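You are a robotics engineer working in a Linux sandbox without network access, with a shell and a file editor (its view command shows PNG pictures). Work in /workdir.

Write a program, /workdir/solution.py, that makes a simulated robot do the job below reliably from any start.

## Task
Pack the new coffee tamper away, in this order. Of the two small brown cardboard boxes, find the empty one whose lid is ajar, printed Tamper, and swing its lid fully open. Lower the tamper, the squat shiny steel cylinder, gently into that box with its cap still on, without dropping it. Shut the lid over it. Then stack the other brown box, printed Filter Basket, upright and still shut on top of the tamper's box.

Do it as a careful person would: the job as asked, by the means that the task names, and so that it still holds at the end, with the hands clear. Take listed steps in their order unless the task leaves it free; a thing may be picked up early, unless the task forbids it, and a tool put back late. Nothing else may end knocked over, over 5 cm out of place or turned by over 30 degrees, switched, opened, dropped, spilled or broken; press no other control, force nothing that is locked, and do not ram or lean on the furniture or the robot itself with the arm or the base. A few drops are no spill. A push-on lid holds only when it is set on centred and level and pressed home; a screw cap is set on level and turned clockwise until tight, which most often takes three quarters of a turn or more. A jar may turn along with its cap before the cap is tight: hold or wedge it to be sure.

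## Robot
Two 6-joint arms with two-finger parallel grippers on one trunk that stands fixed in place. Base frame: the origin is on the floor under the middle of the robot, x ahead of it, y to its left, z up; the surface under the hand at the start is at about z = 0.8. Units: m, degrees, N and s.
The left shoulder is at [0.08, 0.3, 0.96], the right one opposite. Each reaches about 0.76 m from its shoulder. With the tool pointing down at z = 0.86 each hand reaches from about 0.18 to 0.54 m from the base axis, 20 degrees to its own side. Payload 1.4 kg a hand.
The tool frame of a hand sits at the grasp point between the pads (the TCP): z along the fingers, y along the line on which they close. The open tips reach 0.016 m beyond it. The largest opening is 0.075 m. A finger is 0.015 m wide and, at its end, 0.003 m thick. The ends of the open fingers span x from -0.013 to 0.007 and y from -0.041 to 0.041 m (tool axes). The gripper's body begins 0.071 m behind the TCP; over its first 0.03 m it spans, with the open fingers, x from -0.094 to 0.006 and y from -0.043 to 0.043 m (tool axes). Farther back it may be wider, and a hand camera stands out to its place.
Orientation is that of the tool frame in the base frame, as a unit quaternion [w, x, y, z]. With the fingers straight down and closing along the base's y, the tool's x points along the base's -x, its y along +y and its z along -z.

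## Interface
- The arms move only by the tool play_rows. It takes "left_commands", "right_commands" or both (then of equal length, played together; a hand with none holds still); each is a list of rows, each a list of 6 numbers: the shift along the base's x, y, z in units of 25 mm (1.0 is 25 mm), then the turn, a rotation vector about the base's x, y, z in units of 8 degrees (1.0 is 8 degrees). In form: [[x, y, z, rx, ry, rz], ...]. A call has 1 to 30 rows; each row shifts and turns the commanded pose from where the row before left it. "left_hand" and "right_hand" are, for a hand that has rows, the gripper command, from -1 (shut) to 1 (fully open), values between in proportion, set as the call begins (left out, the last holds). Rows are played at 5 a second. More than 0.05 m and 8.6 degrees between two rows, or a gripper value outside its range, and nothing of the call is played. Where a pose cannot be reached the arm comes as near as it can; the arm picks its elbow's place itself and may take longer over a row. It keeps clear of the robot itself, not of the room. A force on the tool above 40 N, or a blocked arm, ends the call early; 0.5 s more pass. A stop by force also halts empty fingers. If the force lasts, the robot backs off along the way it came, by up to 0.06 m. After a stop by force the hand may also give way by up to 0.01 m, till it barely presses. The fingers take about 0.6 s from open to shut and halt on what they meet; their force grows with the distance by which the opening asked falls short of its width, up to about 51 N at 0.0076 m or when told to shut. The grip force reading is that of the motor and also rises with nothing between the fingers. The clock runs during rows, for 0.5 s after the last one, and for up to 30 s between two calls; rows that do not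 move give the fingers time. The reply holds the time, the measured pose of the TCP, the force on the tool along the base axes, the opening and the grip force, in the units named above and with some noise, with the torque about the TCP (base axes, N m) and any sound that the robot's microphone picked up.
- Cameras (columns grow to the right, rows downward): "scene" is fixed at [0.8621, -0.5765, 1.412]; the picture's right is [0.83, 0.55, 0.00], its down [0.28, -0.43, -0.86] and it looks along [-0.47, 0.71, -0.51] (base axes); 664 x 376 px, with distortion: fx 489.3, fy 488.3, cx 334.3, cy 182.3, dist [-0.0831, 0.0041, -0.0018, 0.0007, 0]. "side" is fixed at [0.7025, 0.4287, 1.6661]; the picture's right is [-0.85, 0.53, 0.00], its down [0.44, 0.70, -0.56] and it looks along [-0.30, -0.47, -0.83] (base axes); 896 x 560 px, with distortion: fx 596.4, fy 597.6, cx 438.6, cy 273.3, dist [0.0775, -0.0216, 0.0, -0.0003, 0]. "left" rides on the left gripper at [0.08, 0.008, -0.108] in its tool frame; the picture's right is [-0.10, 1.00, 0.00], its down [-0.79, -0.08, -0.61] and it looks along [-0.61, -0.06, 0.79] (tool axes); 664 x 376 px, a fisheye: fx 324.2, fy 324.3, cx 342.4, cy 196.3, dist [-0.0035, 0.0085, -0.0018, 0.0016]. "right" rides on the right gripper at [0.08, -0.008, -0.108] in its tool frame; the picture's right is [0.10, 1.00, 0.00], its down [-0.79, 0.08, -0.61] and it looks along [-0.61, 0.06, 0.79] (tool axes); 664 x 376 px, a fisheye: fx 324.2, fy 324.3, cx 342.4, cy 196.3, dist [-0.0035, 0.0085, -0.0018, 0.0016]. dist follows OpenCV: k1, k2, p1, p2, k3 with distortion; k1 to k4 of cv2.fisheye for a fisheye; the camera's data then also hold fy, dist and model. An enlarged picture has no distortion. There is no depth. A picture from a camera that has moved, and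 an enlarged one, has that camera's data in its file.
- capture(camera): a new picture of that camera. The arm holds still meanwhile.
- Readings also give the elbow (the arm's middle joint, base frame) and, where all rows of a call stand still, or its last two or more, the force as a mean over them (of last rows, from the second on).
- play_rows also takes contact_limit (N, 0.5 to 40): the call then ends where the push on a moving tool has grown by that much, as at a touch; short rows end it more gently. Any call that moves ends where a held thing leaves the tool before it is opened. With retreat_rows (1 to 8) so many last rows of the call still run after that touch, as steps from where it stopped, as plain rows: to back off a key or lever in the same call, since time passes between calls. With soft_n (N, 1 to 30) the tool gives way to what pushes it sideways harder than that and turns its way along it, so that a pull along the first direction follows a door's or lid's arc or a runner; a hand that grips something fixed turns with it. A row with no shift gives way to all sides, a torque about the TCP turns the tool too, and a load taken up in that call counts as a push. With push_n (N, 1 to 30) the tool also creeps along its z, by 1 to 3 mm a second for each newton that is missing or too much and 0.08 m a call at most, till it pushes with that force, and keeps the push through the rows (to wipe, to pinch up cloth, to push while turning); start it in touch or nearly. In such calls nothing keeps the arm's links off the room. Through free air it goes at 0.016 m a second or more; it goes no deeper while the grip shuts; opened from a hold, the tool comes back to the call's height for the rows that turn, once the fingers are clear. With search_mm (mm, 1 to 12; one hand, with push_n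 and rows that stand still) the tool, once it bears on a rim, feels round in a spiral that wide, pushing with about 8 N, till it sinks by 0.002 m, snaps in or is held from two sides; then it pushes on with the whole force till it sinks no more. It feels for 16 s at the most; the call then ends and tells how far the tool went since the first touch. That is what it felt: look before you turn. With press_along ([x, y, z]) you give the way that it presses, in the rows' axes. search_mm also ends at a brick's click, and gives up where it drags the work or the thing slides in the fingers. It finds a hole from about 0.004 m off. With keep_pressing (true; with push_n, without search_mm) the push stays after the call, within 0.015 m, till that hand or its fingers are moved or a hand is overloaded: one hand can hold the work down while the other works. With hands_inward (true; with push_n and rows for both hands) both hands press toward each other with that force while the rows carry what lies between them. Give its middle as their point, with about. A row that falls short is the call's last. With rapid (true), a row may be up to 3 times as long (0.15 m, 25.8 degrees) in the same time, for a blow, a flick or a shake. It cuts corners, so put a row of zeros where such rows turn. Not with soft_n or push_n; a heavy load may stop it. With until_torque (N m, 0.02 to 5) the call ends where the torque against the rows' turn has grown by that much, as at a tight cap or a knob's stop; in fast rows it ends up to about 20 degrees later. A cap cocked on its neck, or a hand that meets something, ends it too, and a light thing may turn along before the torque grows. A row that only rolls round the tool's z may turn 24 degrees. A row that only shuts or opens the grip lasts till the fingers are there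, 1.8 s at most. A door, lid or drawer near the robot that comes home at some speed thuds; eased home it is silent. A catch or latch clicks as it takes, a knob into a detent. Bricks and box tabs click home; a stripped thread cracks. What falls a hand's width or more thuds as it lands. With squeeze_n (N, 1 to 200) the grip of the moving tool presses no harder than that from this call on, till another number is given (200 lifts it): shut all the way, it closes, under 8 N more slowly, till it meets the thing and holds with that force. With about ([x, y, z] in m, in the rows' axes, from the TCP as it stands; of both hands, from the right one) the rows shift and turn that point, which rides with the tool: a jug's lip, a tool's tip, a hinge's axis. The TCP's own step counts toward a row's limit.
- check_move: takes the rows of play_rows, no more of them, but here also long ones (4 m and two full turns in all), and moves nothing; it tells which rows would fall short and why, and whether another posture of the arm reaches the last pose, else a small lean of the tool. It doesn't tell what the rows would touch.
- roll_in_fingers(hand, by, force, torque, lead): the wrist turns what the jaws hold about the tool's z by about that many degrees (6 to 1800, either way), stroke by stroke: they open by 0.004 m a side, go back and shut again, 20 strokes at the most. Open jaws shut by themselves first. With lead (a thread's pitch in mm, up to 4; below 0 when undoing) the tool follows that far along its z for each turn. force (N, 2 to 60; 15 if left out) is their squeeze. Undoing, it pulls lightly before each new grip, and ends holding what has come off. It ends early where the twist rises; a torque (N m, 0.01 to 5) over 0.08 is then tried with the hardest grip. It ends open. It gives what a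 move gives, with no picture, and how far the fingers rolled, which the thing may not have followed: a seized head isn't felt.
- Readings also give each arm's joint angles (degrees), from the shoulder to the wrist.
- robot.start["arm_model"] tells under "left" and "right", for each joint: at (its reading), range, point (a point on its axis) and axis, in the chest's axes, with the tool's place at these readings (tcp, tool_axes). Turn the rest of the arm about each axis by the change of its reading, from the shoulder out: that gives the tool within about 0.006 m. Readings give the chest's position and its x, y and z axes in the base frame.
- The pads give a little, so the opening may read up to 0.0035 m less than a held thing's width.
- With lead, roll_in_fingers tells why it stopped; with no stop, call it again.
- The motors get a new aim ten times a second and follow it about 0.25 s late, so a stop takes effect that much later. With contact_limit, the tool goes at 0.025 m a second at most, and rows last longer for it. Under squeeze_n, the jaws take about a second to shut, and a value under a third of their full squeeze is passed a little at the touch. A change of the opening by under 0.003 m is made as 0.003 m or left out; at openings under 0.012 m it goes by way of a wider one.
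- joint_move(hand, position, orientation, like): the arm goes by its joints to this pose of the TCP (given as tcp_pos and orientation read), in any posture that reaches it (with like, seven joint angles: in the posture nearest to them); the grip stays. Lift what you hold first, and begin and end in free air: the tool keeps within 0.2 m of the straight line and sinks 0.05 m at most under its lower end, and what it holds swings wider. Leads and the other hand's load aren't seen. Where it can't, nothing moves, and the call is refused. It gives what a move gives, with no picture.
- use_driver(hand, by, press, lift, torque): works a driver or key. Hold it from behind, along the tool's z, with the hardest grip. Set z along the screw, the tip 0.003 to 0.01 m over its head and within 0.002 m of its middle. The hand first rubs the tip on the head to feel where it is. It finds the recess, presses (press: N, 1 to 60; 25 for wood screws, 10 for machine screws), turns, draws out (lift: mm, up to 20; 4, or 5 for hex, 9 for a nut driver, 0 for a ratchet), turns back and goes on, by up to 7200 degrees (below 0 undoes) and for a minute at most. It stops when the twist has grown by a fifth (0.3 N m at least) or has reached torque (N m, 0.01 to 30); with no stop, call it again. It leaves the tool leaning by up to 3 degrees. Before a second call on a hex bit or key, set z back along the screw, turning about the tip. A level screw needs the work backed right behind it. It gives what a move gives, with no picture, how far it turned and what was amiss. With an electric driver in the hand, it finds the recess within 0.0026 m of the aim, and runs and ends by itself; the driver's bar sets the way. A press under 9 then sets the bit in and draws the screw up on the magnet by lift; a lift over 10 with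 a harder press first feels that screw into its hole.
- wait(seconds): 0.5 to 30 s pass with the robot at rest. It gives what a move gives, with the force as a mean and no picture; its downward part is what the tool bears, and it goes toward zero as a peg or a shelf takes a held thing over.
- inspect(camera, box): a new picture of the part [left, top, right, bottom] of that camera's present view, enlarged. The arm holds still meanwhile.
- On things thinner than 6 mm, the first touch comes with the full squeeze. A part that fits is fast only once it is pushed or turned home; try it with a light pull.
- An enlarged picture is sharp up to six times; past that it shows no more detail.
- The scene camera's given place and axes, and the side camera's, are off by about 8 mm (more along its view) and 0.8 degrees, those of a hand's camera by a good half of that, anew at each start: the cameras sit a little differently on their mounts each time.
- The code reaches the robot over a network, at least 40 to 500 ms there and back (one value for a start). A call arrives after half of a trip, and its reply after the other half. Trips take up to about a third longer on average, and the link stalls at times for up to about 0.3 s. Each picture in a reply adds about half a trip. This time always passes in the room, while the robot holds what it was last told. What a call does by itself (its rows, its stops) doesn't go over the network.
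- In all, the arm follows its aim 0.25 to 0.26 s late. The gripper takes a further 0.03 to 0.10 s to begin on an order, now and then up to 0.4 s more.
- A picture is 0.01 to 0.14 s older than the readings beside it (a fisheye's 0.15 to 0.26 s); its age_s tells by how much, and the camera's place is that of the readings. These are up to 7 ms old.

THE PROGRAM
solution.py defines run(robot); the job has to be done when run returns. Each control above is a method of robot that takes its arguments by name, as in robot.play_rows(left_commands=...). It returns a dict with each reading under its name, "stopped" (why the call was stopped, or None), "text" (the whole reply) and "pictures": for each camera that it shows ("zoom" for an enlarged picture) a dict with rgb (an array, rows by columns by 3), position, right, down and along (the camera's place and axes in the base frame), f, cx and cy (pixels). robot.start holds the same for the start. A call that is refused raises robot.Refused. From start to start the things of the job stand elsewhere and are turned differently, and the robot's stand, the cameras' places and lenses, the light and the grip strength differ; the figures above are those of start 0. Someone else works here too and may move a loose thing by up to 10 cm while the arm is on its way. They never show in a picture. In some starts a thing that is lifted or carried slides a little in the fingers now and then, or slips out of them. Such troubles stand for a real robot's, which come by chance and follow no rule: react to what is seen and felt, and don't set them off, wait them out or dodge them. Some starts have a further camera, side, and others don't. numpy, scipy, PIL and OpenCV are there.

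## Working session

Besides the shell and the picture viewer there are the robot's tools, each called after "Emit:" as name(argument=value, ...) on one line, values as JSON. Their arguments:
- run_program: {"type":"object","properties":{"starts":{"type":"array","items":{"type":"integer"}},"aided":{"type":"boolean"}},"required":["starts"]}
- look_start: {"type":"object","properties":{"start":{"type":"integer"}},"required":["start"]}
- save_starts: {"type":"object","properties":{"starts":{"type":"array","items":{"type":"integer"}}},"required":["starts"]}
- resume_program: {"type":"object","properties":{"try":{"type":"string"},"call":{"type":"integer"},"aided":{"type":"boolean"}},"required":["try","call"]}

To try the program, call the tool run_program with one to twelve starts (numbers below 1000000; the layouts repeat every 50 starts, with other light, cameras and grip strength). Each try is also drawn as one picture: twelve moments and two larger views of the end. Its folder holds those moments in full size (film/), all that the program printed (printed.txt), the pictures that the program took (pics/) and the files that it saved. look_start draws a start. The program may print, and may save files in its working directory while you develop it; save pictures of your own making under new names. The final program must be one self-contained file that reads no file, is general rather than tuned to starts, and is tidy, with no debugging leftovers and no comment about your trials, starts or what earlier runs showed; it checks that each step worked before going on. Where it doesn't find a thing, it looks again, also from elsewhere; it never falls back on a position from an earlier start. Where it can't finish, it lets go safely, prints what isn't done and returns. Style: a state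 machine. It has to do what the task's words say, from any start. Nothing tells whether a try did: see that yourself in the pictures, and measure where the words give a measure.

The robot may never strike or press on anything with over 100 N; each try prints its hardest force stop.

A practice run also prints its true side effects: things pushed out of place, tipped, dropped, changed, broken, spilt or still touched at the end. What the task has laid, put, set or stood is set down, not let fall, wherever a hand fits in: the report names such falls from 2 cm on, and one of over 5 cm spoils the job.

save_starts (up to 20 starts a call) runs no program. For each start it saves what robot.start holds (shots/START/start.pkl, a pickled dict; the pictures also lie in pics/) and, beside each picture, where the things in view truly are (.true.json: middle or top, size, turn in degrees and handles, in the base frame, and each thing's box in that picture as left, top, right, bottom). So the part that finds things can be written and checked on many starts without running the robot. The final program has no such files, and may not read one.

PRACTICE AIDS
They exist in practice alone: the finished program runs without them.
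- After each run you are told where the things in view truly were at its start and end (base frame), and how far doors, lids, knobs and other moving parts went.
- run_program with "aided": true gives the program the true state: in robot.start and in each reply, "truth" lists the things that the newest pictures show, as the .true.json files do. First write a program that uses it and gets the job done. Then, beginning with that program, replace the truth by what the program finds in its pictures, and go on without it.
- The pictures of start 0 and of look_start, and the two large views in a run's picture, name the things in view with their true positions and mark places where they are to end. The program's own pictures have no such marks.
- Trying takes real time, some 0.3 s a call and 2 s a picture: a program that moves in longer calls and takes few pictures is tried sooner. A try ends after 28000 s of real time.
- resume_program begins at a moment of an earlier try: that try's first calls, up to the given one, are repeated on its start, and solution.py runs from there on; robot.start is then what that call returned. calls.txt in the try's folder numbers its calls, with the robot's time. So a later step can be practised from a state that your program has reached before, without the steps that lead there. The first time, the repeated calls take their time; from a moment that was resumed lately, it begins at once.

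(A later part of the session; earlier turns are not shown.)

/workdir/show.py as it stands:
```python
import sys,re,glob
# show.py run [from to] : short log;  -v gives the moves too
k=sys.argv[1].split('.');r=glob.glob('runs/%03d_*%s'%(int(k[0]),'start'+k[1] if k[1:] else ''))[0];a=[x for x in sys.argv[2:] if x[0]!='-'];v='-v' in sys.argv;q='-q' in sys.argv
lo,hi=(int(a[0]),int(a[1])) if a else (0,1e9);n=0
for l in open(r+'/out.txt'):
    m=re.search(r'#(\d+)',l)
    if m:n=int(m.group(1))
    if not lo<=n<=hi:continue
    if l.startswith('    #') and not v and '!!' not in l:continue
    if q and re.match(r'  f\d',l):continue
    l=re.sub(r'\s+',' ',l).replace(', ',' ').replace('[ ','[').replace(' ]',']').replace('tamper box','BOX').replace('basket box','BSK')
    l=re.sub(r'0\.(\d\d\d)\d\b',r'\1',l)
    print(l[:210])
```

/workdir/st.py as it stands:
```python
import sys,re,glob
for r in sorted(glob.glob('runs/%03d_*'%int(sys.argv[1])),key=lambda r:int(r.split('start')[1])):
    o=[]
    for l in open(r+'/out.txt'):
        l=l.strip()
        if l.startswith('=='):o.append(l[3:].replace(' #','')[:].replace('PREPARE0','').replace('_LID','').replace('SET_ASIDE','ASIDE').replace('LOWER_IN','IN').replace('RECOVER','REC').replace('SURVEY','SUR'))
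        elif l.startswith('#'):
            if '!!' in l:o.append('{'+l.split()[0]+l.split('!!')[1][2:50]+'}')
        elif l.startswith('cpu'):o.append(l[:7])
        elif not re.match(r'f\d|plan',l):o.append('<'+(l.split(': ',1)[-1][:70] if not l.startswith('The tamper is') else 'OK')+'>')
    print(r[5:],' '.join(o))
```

Emit:
run_program(starts=[158,159,160,161,162,163,164,165,166,167], aided=true)

```text
start 158: the program ran to its end; ended at 408 s after 204 calls; force stops 0; side effects: none; picture: runs/034_start158/film.png
truly, at the start (base frame, m): tamper box lid middle [0.52, -0.158, 0.894], turned to 44.3 degrees (shut 0.0, open 150.0); coffee tamper middle [0.651, 0.058, 0.845], turned -70.0 degrees; tamper box middle [0.525, -0.157, 0.834], turned -82.0 degrees; basket box middle [0.519, 0.284, 0.832], turned 29.0 degrees; basket box lid middle [0.517, 0.288, 0.864], turned to -0.0 degrees (shut 0.0, open 150.0); tamping mat middle [0.56, -0.33, 0.803], turned -86.0 degrees; espresso cup middle [0.525, 0.51, 0.828], turned 180.0 degrees; kitchen scale middle [0.58, -0.56, 0.809], turned -90.0 degrees; milk pitcher middle [0.651, 0.485, 0.847], turned 60.0 degrees; espresso cup middle [0.54, 0.6, 0.828], turned 110.0 degrees; kitchen scale tare button middle [0.494, -0.615, 0.819], slid to -0.0 (shut 0.0, open 0.002); bubble wrap middle [0.644, 0.081, 0.803], its own corners [[0.595, 0.178, 0.809], [0.597, -0.017, 0.809], [0.703, -0.02, 0.803], [0.695, 0.179, 0.803]], 100% lying open; teaspoon middle [0.715, -0.36, 0.807], turned -10.0 degrees; tamper cap middle [0.651, 0.058, 0.818], turned -70.0 degrees; sugar bowl middle [0.74, -0.445, 0.82], turned -90.0 degrees; latte cup middle [0.756, 0.071, 0.839], turned -90.0 degrees
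truly, at the end (base frame, m): tamper box lid middle [0.478, -0.178, 0.868], turned to -0.0 degrees (shut 0.0, open 150.0); tamper box middle [0.473, -0.179, 0.834], turned -81.0 degrees; basket box middle [0.47, -0.18, 0.901], turned -87.0 degrees; basket box lid middle [0.474, -0.18, 0.934], turned to -0.0 degrees (shut 0.0, open 150.0); espresso cup middle [0.525, 0.51, 0.828], turned 180.0 degrees; kitchen scale tare button middle [0.494, -0.615, 0.819], slid to -0.0 (shut 0.0, open 0.002); tamping mat middle [0.56, -0.33, 0.803], turned -86.0 degrees; espresso cup middle [0.54, 0.6, 0.828], turned 110.0 degrees; kitchen scale middle [0.58, -0.56, 0.809], turned -90.0 degrees
truly, parts that move: tamper box lid turns from 0 (shut) to 150 (open) degrees: 44.3 at the start, -0 to 150 on the way, -0 at the end; basket box lid turns from 0 (shut) to 150 (open) degrees: -0 at the start, -0 to -0 on the way, -0 at the end; kitchen scale tare button slides from 0 (shut) to 2 (open) mm: -0 at the start, -0 to -0 on the way, -0 at the end

start 159: the program ran to its end; ended at 397 s after 202 calls; force stops 0; side effects: none; picture: runs/034_start159/film.png
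truly, at the start (base frame, m): tamper box lid middle [0.508, -0.208, 0.894], turned to 44.3 degrees (shut 0.0, open 150.0); coffee tamper middle [0.701, 0.008, 0.845], turned -70.0 degrees; tamper box middle [0.507, -0.203, 0.834], turned 7.0 degrees; basket box middle [0.705, 0.203, 0.832], turned 16.0 degrees; tamping mat middle [0.61, -0.38, 0.803], turned -86.0 degrees; espresso cup middle [0.575, 0.46, 0.828], turned 180.0 degrees; espresso cup middle [0.59, 0.55, 0.828], turned 110.0 degrees; basket box lid middle [0.704, 0.207, 0.864], turned to -0.0 degrees (shut 0.0, open 150.0); milk pitcher middle [0.701, 0.435, 0.847], turned 60.0 degrees; kitchen scale middle [0.63, -0.61, 0.809], turned -90.0 degrees; kitchen scale tare button middle [0.544, -0.665, 0.819], slid to -0.0 (shut 0.0, open 0.002); bubble wrap middle [0.694, 0.031, 0.803], its own corners [[0.645, 0.128, 0.809], [0.647, -0.067, 0.809], [0.753, -0.07, 0.803], [0.745, 0.129, 0.803]], 100% lying open; teaspoon middle [0.765, -0.41, 0.807], turned -10.0 degrees; tamper cap middle [0.701, 0.008, 0.818], turned -70.0 degrees; sugar bowl middle [0.79, -0.495, 0.82], turned -90.0 degrees
truly, at the end (base frame, m): tamper box lid middle [0.509, -0.2, 0.868], turned to -0.0 degrees (shut 0.0, open 150.0); tamper box middle [0.509, -0.204, 0.834], turned 6.0 degrees; basket box middle [0.501, -0.207, 0.901], turned -84.0 degrees; basket box lid middle [0.505, -0.207, 0.934], turned to -0.0 degrees (shut 0.0, open 150.0); espresso cup middle [0.575, 0.46, 0.828], turned 180.0 degrees; espresso cup middle [0.59, 0.55, 0.828], turned 110.0 degrees; tamping mat middle [0.61, -0.38, 0.803], turned -86.0 degrees; kitchen scale tare button middle [0.544, -0.665, 0.819], slid to -0.0 (shut 0.0, open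 0.002)
truly, parts that move: tamper box lid turns from 0 (shut) to 150 (open) degrees: 44.3 at the start, -0 to 150 on the way, -0 at the end; basket box lid turns from 0 (shut) to 150 (open) degrees: -0 at the start, -0 to -0 on the way, -0 at the end; kitchen scale tare button slides from 0 (shut) to 2 (open) mm: -0 at the start, -0 to -0 on the way, -0 at the end; steam wand turns from 0 (shut) to 55 (open) degrees: -0 at the start, -0 to -0 on the way, -0 at the end

start 160: the program ran to its end; ended at 322 s after 175 calls; force stops 0; side effects: none; picture: runs/034_start160/film.png
truly, at the start (base frame, m): tamper box lid middle [0.451, -0.152, 0.894], turned to 44.3 degrees (shut 0.0, open 150.0); coffee tamper middle [0.701, 0.008, 0.845], turned -70.0 degrees; tamper box middle [0.447, -0.148, 0.834], turned 45.0 degrees; basket box middle [0.561, 0.152, 0.832], turned 119.0 degrees; basket box lid middle [0.557, 0.15, 0.864], turned to -0.0 degrees (shut 0.0, open 150.0); tamping mat middle [0.61, -0.38, 0.803], turned -86.0 degrees; espresso cup middle [0.575, 0.46, 0.828], turned 180.0 degrees; espresso cup middle [0.59, 0.55, 0.828], turned 110.0 degrees; milk pitcher middle [0.701, 0.435, 0.847], turned 60.0 degrees; kitchen scale middle [0.63, -0.61, 0.809], turned -90.0 degrees; kitchen scale tare button middle [0.544, -0.665, 0.819], slid to -0.0 (shut 0.0, open 0.002); bubble wrap middle [0.694, 0.031, 0.803], its own corners [[0.645, 0.128, 0.809], [0.647, -0.067, 0.809], [0.753, -0.07, 0.803], [0.745, 0.129, 0.803]], 100% lying open; teaspoon middle [0.765, -0.41, 0.807], turned -10.0 degrees; tamper cap middle [0.701, 0.008, 0.818], turned -70.0 degrees; sugar bowl middle [0.79, -0.495, 0.82], turned -90.0 degrees
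truly, at the end (base frame, m): tamper box lid middle [0.449, -0.147, 0.868], turned to -0.0 degrees (shut 0.0, open 150.0); tamper box middle [0.452, -0.15, 0.834], turned 45.0 degrees; basket box middle [0.462, -0.149, 0.901], turned 135.0 degrees; basket box lid middle [0.459, -0.152, 0.934], turned to -0.0 degrees (shut 0.0, open 150.0); espresso cup middle [0.575, 0.46, 0.828], turned 180.0 degrees; espresso cup middle [0.59, 0.55, 0.828], turned 110.0 degrees; tamping mat middle [0.61, -0.38, 0.803], turned -86.0 degrees; kitchen scale tare button middle [0.544, -0.665, 0.819], slid to -0.0 (shut 0.0, open 0.002)
truly, parts that move: tamper box lid turns from 0 (shut) to 150 (open) degrees: 44.3 at the start, -0 to 150 on the way, -0 at the end; basket box lid turns from 0 (shut) to 150 (open) degrees: -0 at the start, -0 to -0 on the way, -0 at the end; kitchen scale tare button slides from 0 (shut) to 2 (open) mm: -0 at the start, -0 to -0 on the way, -0 at the end

start 161: the program ran to its end; ended at 379 s after 190 calls; force stops 0; side effects: none; picture: runs/034_start161/film.png
truly, at the start (base frame, m): tamper box lid middle [0.55, -0.154, 0.894], turned to 44.3 degrees (shut 0.0, open 150.0); coffee tamper middle [0.701, -0.042, 0.845], turned -70.0 degrees; tamper box middle [0.555, -0.153, 0.834], turned -79.0 degrees; basket box middle [0.764, 0.246, 0.832], turned -47.0 degrees; espresso cup middle [0.575, 0.41, 0.828], turned 180.0 degrees; tamping mat middle [0.61, -0.43, 0.803], turned -86.0 degrees; espresso cup middle [0.59, 0.5, 0.828], turned 110.0 degrees; milk pitcher middle [0.701, 0.385, 0.847], turned 60.0 degrees; basket box lid middle [0.767, 0.249, 0.864], turned to -0.0 degrees (shut 0.0, open 150.0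); tamper cap middle [0.701, -0.042, 0.818], turned -70.0 degrees; bubble wrap middle [0.694, -0.019, 0.803], its own corners [[0.645, 0.078, 0.809], [0.647, -0.117, 0.809], [0.753, -0.12, 0.803], [0.745, 0.079, 0.803]], 100% lying open; teaspoon middle [0.765, -0.46, 0.807], turned -10.0 degrees; brew lever middle [0.647, 0.62, 1.048], turned to -0.0 degrees (shut 0.0, open 62.0); kitchen scale middle [0.63, -0.66, 0.809], turned -90.0 degrees; kitchen scale tare button middle [0.544, -0.715, 0.819], slid to -0.0 (shut 0.0, open 0.002)
truly, at the end (base frame, m): tamper box lid middle [0.558, -0.155, 0.868], turned to -0.0 degrees (shut 0.0, open 150.0); tamper box middle [0.554, -0.156, 0.834], turned -80.0 degrees; basket box middle [0.555, -0.153, 0.901], turned -82.0 degrees; espresso cup middle [0.575, 0.41, 0.828], turned 180.0 degrees; espresso cup middle [0.59, 0.5, 0.828], turned 110.0 degrees; tamping mat middle [0.61, -0.43, 0.803], turned -86.0 degrees; basket box lid middle [0.56, -0.152, 0.934], turned to 0.1 degrees (shut 0.0, open 150.0)
truly, parts that move: tamper box lid turns from 0 (shut) to 150 (open) degrees: 44.3 at the start, -0 to 150 on the way, -0 at the end; basket box lid turns from 0 (shut) to 150 (open) degrees: -0 at the start, -0 to 0.1 on the way, 0.1 at the end; brew lever turns from 0 (shut) to 62 (open) degrees: -0 at the start, -0 to -0 on the way, -0 at the end; kitchen scale tare button slides from 0 (shut) to 2 (open) mm: -0 at the start, -0 to -0 on the way, -0 at the end; steam wand turns from 0 (shut) to 55 (open) degrees: -0 at the start, -0 to -0 on the way, -0 at the end; steam knob turns from 0 (shut) to 120 (open) degrees: 0 at the start, 0 to 0 on the way, 0 at the end

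start 162: the program ran to its end; ended at 255 s after 157 calls; force stops 0; side effects: none; picture: runs/034_start162/film.png
truly, at the start (base frame, m): tamper box lid middle [0.419, -0.141, 0.894], turned to 44.3 degrees (shut 0.0, open 150.0); coffee tamper middle [0.651, 0.008, 0.845], turned -70.0 degrees; tamper box middle [0.416, -0.136, 0.834], turned 33.0 degrees; basket box middle [0.486, 0.181, 0.832], turned 49.0 degrees; basket box lid middle [0.483, 0.184, 0.864], turned to -0.0 degrees (shut 0.0, open 150.0); tamping mat middle [0.56, -0.38, 0.803], turned -86.0 degrees; espresso cup middle [0.525, 0.46, 0.828], turned 180.0 degrees; espresso cup middle [0.54, 0.55, 0.828], turned 110.0 degrees; milk pitcher middle [0.651, 0.435, 0.847], turned 60.0 degrees; kitchen scale middle [0.58, -0.61, 0.809], turned -90.0 degrees; teaspoon middle [0.715, -0.41, 0.807], turned -10.0 degrees; bubble wrap middle [0.644, 0.031, 0.803], its own corners [[0.595, 0.128, 0.809], [0.597, -0.067, 0.809], [0.703, -0.07, 0.803], [0.695, 0.129, 0.803]], 100% lying open; kitchen scale tare button middle [0.494, -0.665, 0.819], slid to -0.0 (shut 0.0, open 0.002); tamper cap middle [0.651, 0.008, 0.818], turned -70.0 degrees; sugar bowl middle [0.74, -0.495, 0.82], turned -90.0 degrees
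truly, at the end (base frame, m): tamper box lid middle [0.416, -0.133, 0.868], turned to -0.0 degrees (shut 0.0, open 150.0); coffee tamper middle [0.419, -0.136, 0.842], turned -123.0 degrees; tamper box middle [0.418, -0.137, 0.834], turned 31.0 degrees; basket box middle [0.42, -0.138, 0.901], turned 36.0 degrees; basket box lid middle [0.417, -0.134, 0.934], turned to 0.2 degrees (shut 0.0, open 150.0); espresso cup middle [0.525, 0.46, 0.828], turned 180.0 degrees; espresso cup middle [0.54, 0.55, 0.828], turned 110.0 degrees; tamping mat middle [0.56, -0.38, 0.803], turned -86.0 degrees; tamper cap middle [0.419, -0.136, 0.815], turned -123.0 degrees; kitchen scale tare button middle [0.494, -0.665, 0.819], slid to -0.0 (shut 0.0, open 0.002); kitchen scale middle [0.58, -0.61, 0.809], turned -90.0 degrees; brew lever middle [0.597, 0.67, 1.048], turned to -0.0 degrees (shut 0.0, open 62.0)
truly, parts that move: tamper box lid turns from 0 (shut) to 150 (open) degrees: 44.3 at the start, -0 to 150 on the way, -0 at the end; basket box lid turns from 0 (shut) to 150 (open) degrees: -0 at the start, -0 to 2 on the way, 0.2 at the end; kitchen scale tare button slides from 0 (shut) to 2 (open) mm: -0 at the start, -0 to -0 on the way, -0 at the end; brew lever turns from 0 (shut) to 62 (open) degrees: -0 at the start, -0 to -0 on the way, -0 at the end

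start 163: the program ran to its end; ended at 342 s after 182 calls; force stops 0; side effects: none; picture: runs/034_start163/film.png
truly, at the start (base frame, m): tamper box lid middle [0.522, -0.189, 0.894], turned to 44.3 degrees (shut 0.0, open 150.0); coffee tamper middle [0.751, 0.058, 0.845], turned -70.0 degrees; tamper box middle [0.527, -0.188, 0.834], turned -83.0 degrees; basket box middle [0.79, 0.237, 0.832], turned 104.0 degrees; tamping mat middle [0.66, -0.33, 0.803], turned -86.0 degrees; espresso cup middle [0.625, 0.51, 0.828], turned 180.0 degrees; kitchen scale tare button middle [0.594, -0.615, 0.819], slid to -0.0 (shut 0.0, open 0.002); espresso cup middle [0.64, 0.6, 0.828], turned 110.0 degrees; kitchen scale middle [0.68, -0.56, 0.809], turned -90.0 degrees; basket box lid middle [0.786, 0.236, 0.864], turned to -0.0 degrees (shut 0.0, open 150.0); milk pitcher middle [0.751, 0.485, 0.847], turned 60.0 degrees; bubble wrap middle [0.744, 0.081, 0.803], its own corners [[0.695, 0.178, 0.809], [0.697, -0.017, 0.809], [0.803, -0.02, 0.803], [0.795, 0.179, 0.803]], 100% lying open; tamper cap middle [0.751, 0.058, 0.818], turned -70.0 degrees; teaspoon middle [0.815, -0.36, 0.807], turned -10.0 degrees
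truly, at the end (base frame, m): tamper box lid middle [0.533, -0.188, 0.868], turned to -0.0 degrees (shut 0.0, open 150.0); tamper box middle [0.529, -0.188, 0.834], turned -83.0 degrees; basket box middle [0.53, -0.192, 0.901], turned 6.0 degrees; basket box lid middle [0.529, -0.188, 0.933], turned to -0.0 degrees (shut 0.0, open 150.0); right table drawer middle [0.524, -0.4, 0.707], slid to 0.0 (shut 0.0, open 0.28); espresso cup middle [0.625, 0.51, 0.828], turned 180.0 degrees
truly, parts that move: tamper box lid turns from 0 (shut) to 150 (open) degrees: 44.3 at the start, -0 to 150 on the way, -0 at the end; kitchen scale tare button slides from 0 (shut) to 2 (open) mm: -0 at the start, -0 to -0 on the way, -0 at the end; basket box lid turns from 0 (shut) to 150 (open) degrees: -0 at the start, -0 to 0.1 on the way, -0 at the end; steam wand turns from 0 (shut) to 55 (open) degrees: -0 at the start, -0 to -0 on the way, -0 at the end; right table drawer slides from 0 (shut) to 280 (open) mm: 0 at the start, 0 to 0 on the way, 0 at the end

start 164: the program ran to its end; ended at 352 s after 166 calls; force stops 0; side effects: none; picture: runs/034_start164/film.png
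truly, at the start (base frame, m): tamper box lid middle [0.326, -0.176, 0.894], turned to 44.3 degrees (shut 0.0, open 150.0); coffee tamper middle [0.651, 0.008, 0.845], turned -70.0 degrees; tamper box middle [0.323, -0.171, 0.834], turned 28.0 degrees; basket box middle [0.687, 0.245, 0.832], turned -109.0 degrees; tamping mat middle [0.56, -0.38, 0.803], turned -86.0 degrees; espresso cup middle [0.525, 0.46, 0.828], turned 180.0 degrees; espresso cup middle [0.54, 0.55, 0.828], turned 110.0 degrees; basket box lid middle [0.691, 0.244, 0.864], turned to -0.0 degrees (shut 0.0, open 150.0); milk pitcher middle [0.651, 0.435, 0.847], turned 60.0 degrees; kitchen scale middle [0.58, -0.61, 0.809], turned -90.0 degrees; teaspoon middle [0.715, -0.41, 0.807], turned -10.0 degrees; bubble wrap middle [0.644, 0.031, 0.803], its own corners [[0.595, 0.128, 0.809], [0.597, -0.067, 0.809], [0.703, -0.07, 0.803], [0.695, 0.129, 0.803]], 100% lying open; kitchen scale tare button middle [0.494, -0.665, 0.819], slid to -0.0 (shut 0.0, open 0.002); tamper cap middle [0.651, 0.008, 0.818], turned -70.0 degrees; sugar bowl middle [0.74, -0.495, 0.82], turned -90.0 degrees
truly, at the end (base frame, m): tamper box lid middle [0.324, -0.169, 0.868], turned to -0.0 degrees (shut 0.0, open 150.0); tamper box middle [0.326, -0.173, 0.834], turned 26.0 degrees; basket box middle [0.327, -0.175, 0.901], turned -154.0 degrees; basket box lid middle [0.328, -0.179, 0.934], turned to -0.0 degrees (shut 0.0, open 150.0); espresso cup middle [0.525, 0.46, 0.828], turned 180.0 degrees; espresso cup middle [0.54, 0.55, 0.828], turned 110.0 degrees; tamping mat middle [0.56, -0.38, 0.803], turned -86.0 degrees; kitchen scale middle [0.58, -0.61, 0.809], turned -90.0 degrees; brew lever middle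 [0.597, 0.67, 1.048], turned to -0.0 degrees (shut 0.0, open 62.0)
truly, parts that move: tamper box lid turns from 0 (shut) to 150 (open) degrees: 44.3 at the start, -0 to 150 on the way, -0 at the end; basket box lid turns from 0 (shut) to 150 (open) degrees: -0 at the start, -0 to -0 on the way, -0 at the end; kitchen scale tare button slides from 0 (shut) to 2 (open) mm: -0 at the start, -0 to -0 on the way, -0 at the end; brew lever turns from 0 (shut) to 62 (open) degrees: -0 at the start, -0 to -0 on the way, -0 at the end; steam wand turns from 0 (shut) to 55 (open) degrees: -0 at the start, -0 to -0 on the way, -0 at the end; steam knob turns from 0 (shut) to 120 (open) degrees: 0 at the start, 0 to 0 on the way, 0 at the end

start 165: the program ran to its end; ended at 358 s after 173 calls; force stops 0; side effects: none; picture: runs/034_start165/film.png
truly, at the start (base frame, m): tamper box lid middle [0.376, -0.11, 0.894], turned to 44.3 degrees (shut 0.0, open 150.0); coffee tamper middle [0.651, 0.058, 0.845], turned -70.0 degrees; tamper box middle [0.38, -0.106, 0.834], turned -48.0 degrees; basket box middle [0.663, 0.284, 0.832], turned -104.0 degrees; tamping mat middle [0.56, -0.33, 0.803], turned -86.0 degrees; espresso cup middle [0.525, 0.51, 0.828], turned 180.0 degrees; basket box lid middle [0.667, 0.283, 0.864], turned to -0.0 degrees (shut 0.0, open 150.0); kitchen scale middle [0.58, -0.56, 0.809], turned -90.0 degrees; milk pitcher middle [0.651, 0.485, 0.847], turned 60.0 degrees; espresso cup middle [0.54, 0.6, 0.828], turned 110.0 degrees; kitchen scale tare button middle [0.494, -0.615, 0.819], slid to -0.0 (shut 0.0, open 0.002); bubble wrap middle [0.644, 0.081, 0.803], its own corners [[0.595, 0.178, 0.809], [0.597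, -0.017, 0.809], [0.703, -0.02, 0.803], [0.695, 0.179, 0.803]], 100% lying open; teaspoon middle [0.715, -0.36, 0.807], turned -10.0 degrees; tamper cap middle [0.651, 0.058, 0.818], turned -70.0 degrees; sugar bowl middle [0.74, -0.445, 0.82], turned -90.0 degrees; latte cup middle [0.756, 0.071, 0.839], turned -90.0 degrees
truly, at the end (base frame, m): tamper box lid middle [0.383, -0.107, 0.868], turned to -0.0 degrees (shut 0.0, open 150.0); tamper box middle [0.379, -0.11, 0.834], turned -53.0 degrees; basket box middle [0.377, -0.106, 0.901], turned -146.0 degrees; espresso cup middle [0.525, 0.51, 0.828], turned 180.0 degrees; basket box lid middle [0.379, -0.11, 0.934], turned to -0.0 degrees (shut 0.0, open 150.0); kitchen scale tare button middle [0.494, -0.615, 0.819], slid to -0.0 (shut 0.0, open 0.002); espresso cup middle [0.54, 0.6, 0.828], turned 110.0 degrees; tamping mat middle [0.56, -0.33, 0.803], turned -86.0 degrees; kitchen scale middle [0.58, -0.56, 0.809], turned -90.0 degrees
truly, parts that move: tamper box lid turns from 0 (shut) to 150 (open) degrees: 44.3 at the start, -0 to 150 on the way, -0 at the end; basket box lid turns from 0 (shut) to 150 (open) degrees: -0 at the start, -0 to -0 on the way, -0 at the end; kitchen scale tare button slides from 0 (shut) to 2 (open) mm: -0 at the start, -0 to -0 on the way, -0 at the end; steam wand turns from 0 (shut) to 55 (open) degrees: -0 at the start, -0 to -0 on the way, -0 at the end

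start 166: the program ran to its end; ended at 329 s after 177 calls; force stops 0; side effects: none; picture: runs/034_start166/film.png
truly, at the start (base frame, m): tamper box lid middle [0.572, -0.117, 0.894], turned to 44.3 degrees (shut 0.0, open 150.0); coffee tamper middle [0.701, 0.008, 0.845], turned -70.0 degrees; tamper box middle [0.575, -0.112, 0.834], turned -33.0 degrees; basket box middle [0.729, 0.19, 0.832], turned -151.0 degrees; tamping mat middle [0.61, -0.38, 0.803], turned -86.0 degrees; espresso cup middle [0.575, 0.46, 0.828], turned 180.0 degrees; espresso cup middle [0.59, 0.55, 0.828], turned 110.0 degrees; milk pitcher middle [0.701, 0.435, 0.847], turned 60.0 degrees; basket box lid middle [0.731, 0.186, 0.864], turned to -0.0 degrees (shut 0.0, open 150.0); kitchen scale middle [0.63, -0.61, 0.809], turned -90.0 degrees; kitchen scale tare button middle [0.544, -0.665, 0.819], slid to -0.0 (shut 0.0, open 0.002); bubble wrap middle [0.694, 0.031, 0.803], its own corners [[0.645, 0.128, 0.809], [0.647, -0.067, 0.809], [0.753, -0.07, 0.803], [0.745, 0.129, 0.803]], 100% lying open; teaspoon middle [0.765, -0.41, 0.807], turned -10.0 degrees; tamper cap middle [0.701, 0.008, 0.818], turned -70.0 degrees; sugar bowl middle [0.79, -0.495, 0.82], turned -90.0 degrees
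truly, at the end (base frame, m): tamper box lid middle [0.578, -0.109, 0.868], turned to -0.0 degrees (shut 0.0, open 150.0); tamper box middle [0.575, -0.113, 0.834], turned -33.0 degrees; basket box middle [0.576, -0.115, 0.901], turned 143.0 degrees; espresso cup middle [0.575, 0.46, 0.828], turned 180.0 degrees; tamping mat middle [0.61, -0.38, 0.803], turned -86.0 degrees; kitchen scale tare button middle [0.544, -0.665, 0.819], slid to -0.0 (shut 0.0, open 0.002)
truly, parts that move: tamper box lid turns from 0 (shut) to 150 (open) degrees: 44.3 at the start, -0 to 150 on the way, -0 at the end; basket box lid turns from 0 (shut) to 150 (open) degrees: -0 at the start, -0 to -0 on the way, -0 at the end; kitchen scale tare button slides from 0 (shut) to 2 (open) mm: -0 at the start, -0 to -0 on the way, -0 at the end; steam wand turns from 0 (shut) to 55 (open) degrees: -0 at the start, -0 to -0 on the way, -0 at the end

start 167: the program ran to its end; ended at 327 s after 171 calls; force stops 0; side effects: none; picture: runs/034_start167/film.png
truly, at the start (base frame, m): tamper box lid middle [0.447, -0.219, 0.894], turned to 44.3 degrees (shut 0.0, open 150.0); coffee tamper middle [0.701, 0.008, 0.845], turned -70.0 degrees; tamper box middle [0.45, -0.215, 0.834], turned -37.0 degrees; basket box middle [0.758, 0.267, 0.832], turned 96.0 degrees; tamping mat middle [0.61, -0.38, 0.803], turned -86.0 degrees; espresso cup middle [0.575, 0.46, 0.828], turned 180.0 degrees; espresso cup middle [0.59, 0.55, 0.828], turned 110.0 degrees; milk pitcher middle [0.701, 0.435, 0.847], turned 60.0 degrees; basket box lid middle [0.754, 0.267, 0.864], turned to -0.0 degrees (shut 0.0, open 150.0); kitchen scale middle [0.63, -0.61, 0.809], turned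 -90.0 degrees; kitchen scale tare button middle [0.544, -0.665, 0.819], slid to -0.0 (shut 0.0, open 0.002); bubble wrap middle [0.694, 0.031, 0.803], its own corners [[0.645, 0.128, 0.809], [0.647, -0.067, 0.809], [0.753, -0.07, 0.803], [0.745, 0.129, 0.803]], 100% lying open; teaspoon middle [0.765, -0.41, 0.807], turned -10.0 degrees; tamper cap middle [0.701, 0.008, 0.818], turned -70.0 degrees; sugar bowl middle [0.79, -0.495, 0.82], turned -90.0 degrees
truly, at the end (base frame, m): tamper box lid middle [0.452, -0.212, 0.868], turned to -0.0 degrees (shut 0.0, open 150.0); tamper box middle [0.45, -0.216, 0.834], turned -36.0 degrees; basket box middle [0.445, -0.212, 0.901], turned 53.0 degrees; basket box lid middle [0.441, -0.209, 0.934], turned to -0.0 degrees (shut 0.0, open 150.0); espresso cup middle [0.575, 0.46, 0.828], turned 180.0 degrees; espresso cup middle [0.59, 0.55, 0.828], turned 110.0 degrees; tamping mat middle [0.61, -0.38, 0.803], turned -86.0 degrees; kitchen scale tare button middle [0.544, -0.665, 0.819], slid to -0.0 (shut 0.0, open 0.002)
truly, parts that move: tamper box lid turns from 0 (shut) to 150 (open) degrees: 44.3 at the start, -0 to 150 on the way, -0 at the end; basket box lid turns from 0 (shut) to 150 (open) degrees: -0 at the start, -0 to -0 on the way, -0 at the end; kitchen scale tare button slides from 0 (shut) to 2 (open) mm: -0 at the start, -0 to -0 on the way, -0 at the end; steam wand turns from 0 (shut) to 55 (open) degrees: -0 at the start, -0 to -0 on the way, -0 at the end; steam knob turns from 0 (shut) to 120 (open) degrees: 0 at the start, 0 to 0 on the way, 0 at the end
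```

```bash
cd /workdir && python3 st.py 34 | cut -c1-260; python3 t_brush.py 34; grep -h -A12 "== LEAVE_SHUT" runs/034_start162/out.txt | cut -c1-200 | tail -14
```

```text
034_start158  SUR6 OPEN12 <the tamper box isn't where it was last seen> REC18 SUR22 OPEN29 <the tamper box isn't where it was last seen> REC49 SUR53 PICK58 ASIDE69 PICK90 IN100 SHUT143 PICK171 STACK184 LEAVE_SHUT198 CHECK201 <OK> cpu 48 
034_start159  SUR6 OPEN12 PICK35 ASIDE49 PICK65 IN78 SHUT110 {#132'heard: thud']} PICK138 ASIDE153 LEAVE_SHUT168 PICK171 STACK182 LEAVE_SHUT196 CHECK199 <OK> cpu 38 
034_start160  SUR6 OPEN12 PICK33 ASIDE51 PICK60 IN71 SHUT110 {#131'heard: thud']} PICK138 STACK156 LEAVE_SHUT169 CHECK172 <OK> cpu 37 
034_start161  SUR6 OPEN14 PICK37 ASIDE53 PICK69 IN82 SHUT115 {#139'heard: thud']} PICK144 NUDGE148 PICK160 STACK171 LEAVE_SHUT184 CHECK187 <OK> cpu 34 
034_start162  SUR6 OPEN12 PICK32 ASIDE46 PICK61 IN71 SHUT100 {#121'heard: thud']} PICK128 STACK139 LEAVE_SHUT151 CHECK154 <OK> cpu 26 
034_start163  SUR6 OPEN12 PICK40 ASIDE56 PICK74 IN88 SHUT119 PICK147 STACK161 LEAVE_SHUT176 CHECK179 <OK> cpu 30 
034_start164  SUR6 OPEN12 PICK35 ASIDE47 PICK63 IN74 SHUT106 PICK136 STACK146 LEAVE_SHUT160 CHECK163 <OK> cpu 34 
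034_start165  SUR6 OPEN12 PICK30 ASIDE44 PICK56 IN70 SHUT100 PICK128 STACK139 LEAVE_SHUT153 CHECK170 <OK> cpu 31 
034_start166  SUR6 OPEN12 PICK34 ASIDE50 PICK70 IN82 SHUT118 {#140'heard: thud']} PICK145 STACK158 LEAVE_SHUT171 CHECK174 <OK> cpu 29 
034_start167  SUR6 OPEN12 PICK31 ASIDE44 PICK65 IN77 SHUT113 {#133'heard: thud']} PICK139 STACK150 LEAVE_SHUT165 CHECK168 <OK> cpu 27 
034.158 tilt 57 held 2 drop  0.9 lat  1.2 BRUSH [1. 0. 0.] -1.0 -0.0
034.159 tilt 56 held 4 drop -1.4 lat -1.2 BRUSH [-1.  2.  0.] -1.0 -0.0
034.159 tilt 45 held 4 drop  0.7 lat  1.5
034.160 tilt 58 held 6 drop  0.8 lat  0.5
034.161 tilt 65 held 3 drop  1.4 lat  2.1 BRUSH [-1.  0.  0.] 0.0 0.1
034.162 tilt 53 held 3 drop -0.3 lat  1.5 BRUSH [0. 0. 0.] 0.0 0.2
034.163 tilt 66 held 1 drop  1.0 lat  0.9
034.164 tilt 58 held 2 drop  0.5 lat  2.1
034.165 tilt 60 held 4 drop  0.8 lat  1.2
034.166 tilt 61 held 1 drop  0.0 lat  0.1
034.167 tilt 61 held 1 drop -0.0 lat  0.5
== LEAVE_SHUT #151
    #152 t247 r n12 [0.3822, -0.1622, 0.9235] lag [-2.2 -3.3 -2. ] F [2.2, 1.8, 1.3] op 0.0749 0.1 | B[418, -137, 834]/0 L-0.0 [420, -138, 901]/0
    #153 t249 r n8 [0.3446, -0.19, 0.9633] lag [1.6 2.4 3.2] F [-0.3, 0.7, -2.6] op 0.0749 0.1 | B[418, -137, 834]/0 L-0.0 [420, -138, 901]/0
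  f55 #154 fit basket box [ 427.9 -135.2  873.8] yaw -145.4 tilt [-0.6 -1. ] lid -0.9 m0.75 s0.75 l0.73 v1.00 ERR [7.  1.3 3.1] y-1.4 l-1.1
  f56 #154 fit basket box [ 427.5 -135.6  872.5] yaw 34.7 tilt [-0.5 -0.9] lid -0.0 m0.81 s0.81 l0.50 v1.00 ERR [6.7 1.  2. ] y-1.3 l-0.2
== CHECK #154
    #155 t254 r n16 [0.2326, -0.4193, 0.9907] lag [ 0.7  0.5 -0.7] F [-0.4, 1.4, -2.2] op 0.0749 0.1 | B[418, -137, 834]/0 L-0.0 [420, -138, 901]/0
  f57 #157 fit basket box [ 416.2 -142.5  872.5] yaw 36.5 tilt [ 0.1 -0.3] lid -0.0 m0.83 s0.83 l0.50 v1.00 ERR [-3.7 -4.8  3.5] y0.5 l-0.2
The tamper is packed, its box is shut, and the basket box stands on it.
cpu 26 mounts [[3.7, 1.3, -8.0, -1.5, 5.1, 2.9], [-0.7, 0.5, -10.9, 3.4, -0.9, -0.0]]
```

```bash
cd /workdir && python3 show.py 34.158 12 58 | cut -c1-150; python3 show.py 34.165 153 172 | cut -c1-150
```

```text
== OPEN_LID #12 
 plan ('left' 'tilt 70' 'over -9' 0.075) 
 f7 #14 fit BOX [510.8 -147.7 800.2] yaw 6.7 tilt [6.1 0.1] lid 43.0 m0.74 s0.74 l0.86 v0.82 ERR [-0.4 9.4 -0.5] y-1.3 l-1.3 
 plan ('left' 'tilt 70' 'over -7' 0.075) 
 f8 #16 fit BOX [513.5 -141.3 800.2] yaw 5.8 tilt [4.1 -0.9] lid 41.6 m0.68 s0.68 l0.85 v0.80 ERR [-1.8 13.5 1.1] y-2.2 l-2.7 
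 f9 #18 fit BOX [503. -140.7 802.1] yaw 9.2 tilt [6. -0.6] lid 40.4 m0.10 s0.24 l0.18 v0.77 ERR [39.7 37. 1.5] y0.2 l-1.3 
OPEN_LID: the BOX isn't where it was last seen 
== RECOVER #18 
== SURVEY #22 
 f10 #24 rec BOX [518. -146.2 813.2] yaw 3.1 tilt [-0.1 0.3] lid 56.5 m0.08 s0.30 l0.52 v1.00 ERR [42.9 33.2 13.2] y-5.9 l14.8 
 f11 #25 rec tamper [650.2 56.6 802.] yaw -0.0 tilt [0. 0.1] lid 0.0 m0.82 s0.82 l0.50 v1.00 ERR [-0.8 -1.3 -3.] y-0.0 l0.0 
 f12 #26 rec BSK [518.6 282.6 799.2] yaw 29.5 tilt [0.1 -0.2] lid 0.0 m0.78 s0.89 l0.50 v1.00 ERR [-0.2 -1.5 -0.8] y0.5 l0.0 
 f13 #27 rec BOX [731.7 85.8 803.9] yaw 79.2 tilt [1.1 1.2] lid 35.3 m0.25 s0.34 l0.48 v0.92 ERR [257.8 266. 3.9] y-19.8 l-6.4 
 f14 #28 rec BOX [475.3 -183. 800.3] yaw 8.5 tilt [0.7 -0.1] lid 42.8 m0.79 s0.80 l0.84 v1.00 ERR [1.1 -4.1 0.3] y-0.5 l1.1 
== OPEN_LID #29 
 plan ('left' 'tilt 64' 'over -16' 0.075) 
 f15 #31 fit BOX [457.5 -168.9 797.3] yaw 7.2 tilt [7.8 0.1] lid 41.2 m0.77 s0.77 l0.80 v0.79 ERR [2.2 10.4 -3.1] y-1.8 l-0.5 
 plan ('left' 'tilt 63' 'over -15' 0.075) 
 f16 #33 fit BOX [460.2 -167.8 798.1] yaw 8.5 tilt [7. 0.8] lid 41.2 m0.74 s0.74 l0.75 v0.78 ERR [3.7 13.3 -3.5] y-0.5 l-0.5 
 f17 #35 fit BOX [460.2 -166.8 797.8] yaw 5.1 tilt [7.5 -0.3] lid 41.0 m0.77 s0.77 l0.79 v0.82 ERR [1.1 11.5 -2.4] y-3.9 l-0.7 
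 f18 #37 fit BOX [466.1 -166.5 797.5] yaw 7.9 tilt [7.7 -0.8] lid 42.0 m0.78 s0.78 l0.70 v0.84 ERR [4.1 11.1 -1.9] y-1.1 l0.3 
 f19 #39 fit BOX [461.9 -167.2 795.7] yaw 9.7 tilt [6.7 -0.2] lid 54.8 m0.85 s0.85 l0.83 v0.70 ERR [4.5 11.4 -2.7] y0.7 l-0.2 
 f20 #41 fit BOX [456.9 -165.1 792.1] yaw 8.2 tilt [7.9 -0.2] lid 84.7 m0.82 s0.82 l0.87 v0.58 ERR [3.9 13.3 -2.7] y-0.8 l-0.0 
 f21 #43 fit BOX [456.3 -161.1 789.] yaw 8.5 tilt [8.2 -1.5] lid 107.0 m0.71 s0.71 l0.88 v0.59 ERR [5. 13.8 -2.4] y0.5 l-0.0 
 f22 #45 fit BOX [457.3 -164. 784.9] yaw 8.3 tilt [7.8 -0.8] lid 131.9 m0.63 s0.63 l0.89 v0.67 ERR [5.1 13. -3.1] y-0.7 l-0.4 
 f23 #49 fit BOX [463. -166.9 792.2] yaw 9.2 tilt [8. -2.8] lid 160.2 m0.48 s0.48 l0.52 v0.81 ERR [11.7 4.8 8.6] y1.2 l10.2 
OPEN_LID: the BOX isn't where it was last seen 
== RECOVER #49 
== SURVEY #53 
 f24 #55 rec BOX [473.4 -183. 802.6] yaw 8.2 tilt [0.9 -0.1] lid 149.6 m0.76 s0.78 l0.84 v1.00 ERR [2.4 -4.1 2.6] y0.2 l-0.4 
 f25 #56 rec tamper [650.3 56.6 802.2] yaw -0.0 tilt [0. 0.] lid 0.0 m0.81 s0.81 l0.50 v1.00 ERR [-0.7 -1.4 -2.8] y-0.0 l0.0 
 f26 #57 rec BSK [518.6 282.7 799.2] yaw 29.5 tilt [0.1 -0.1] lid 0.0 m0.79 s0.88 l0.50 v1.00 ERR [-0.3 -1.5 -0.8] y0.5 l0.0 
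== PICK #58 
 plan ('left' 52 (0.032 0.003 0.0) -10 'cost 2.3' [0.43 0.0 0.8] 'turn' -29) 
== LEAVE_SHUT #153 
 f58 #156 fit BSK [379.5 -118.4 888.3] yaw -57.6 tilt [-1.3 -1.6] lid 4.4 m0.77 s0.77 l0.74 v1.00 ERR [0.6 -14.7 20.4] y-1.6 l4.4 
 f59 #170 fit BSK [379.5 -118.5 888.6] yaw -57.4 tilt [-1.7 -0.7] lid 3.3 m0.79 s0.79 l0.72 v1.00 ERR [0.1 -13.5 18.9] y-1.4 l3.3 
 f60 #170 fit BSK [381.2 -120.9 889.9] yaw 32.7 tilt [-3.9 2.7] lid 0.0 m0.80 s0.80 l0.50 v1.00 ERR [-1.7 -10.7 12.8] y-1.3 l0.0 
== CHECK #170 
```

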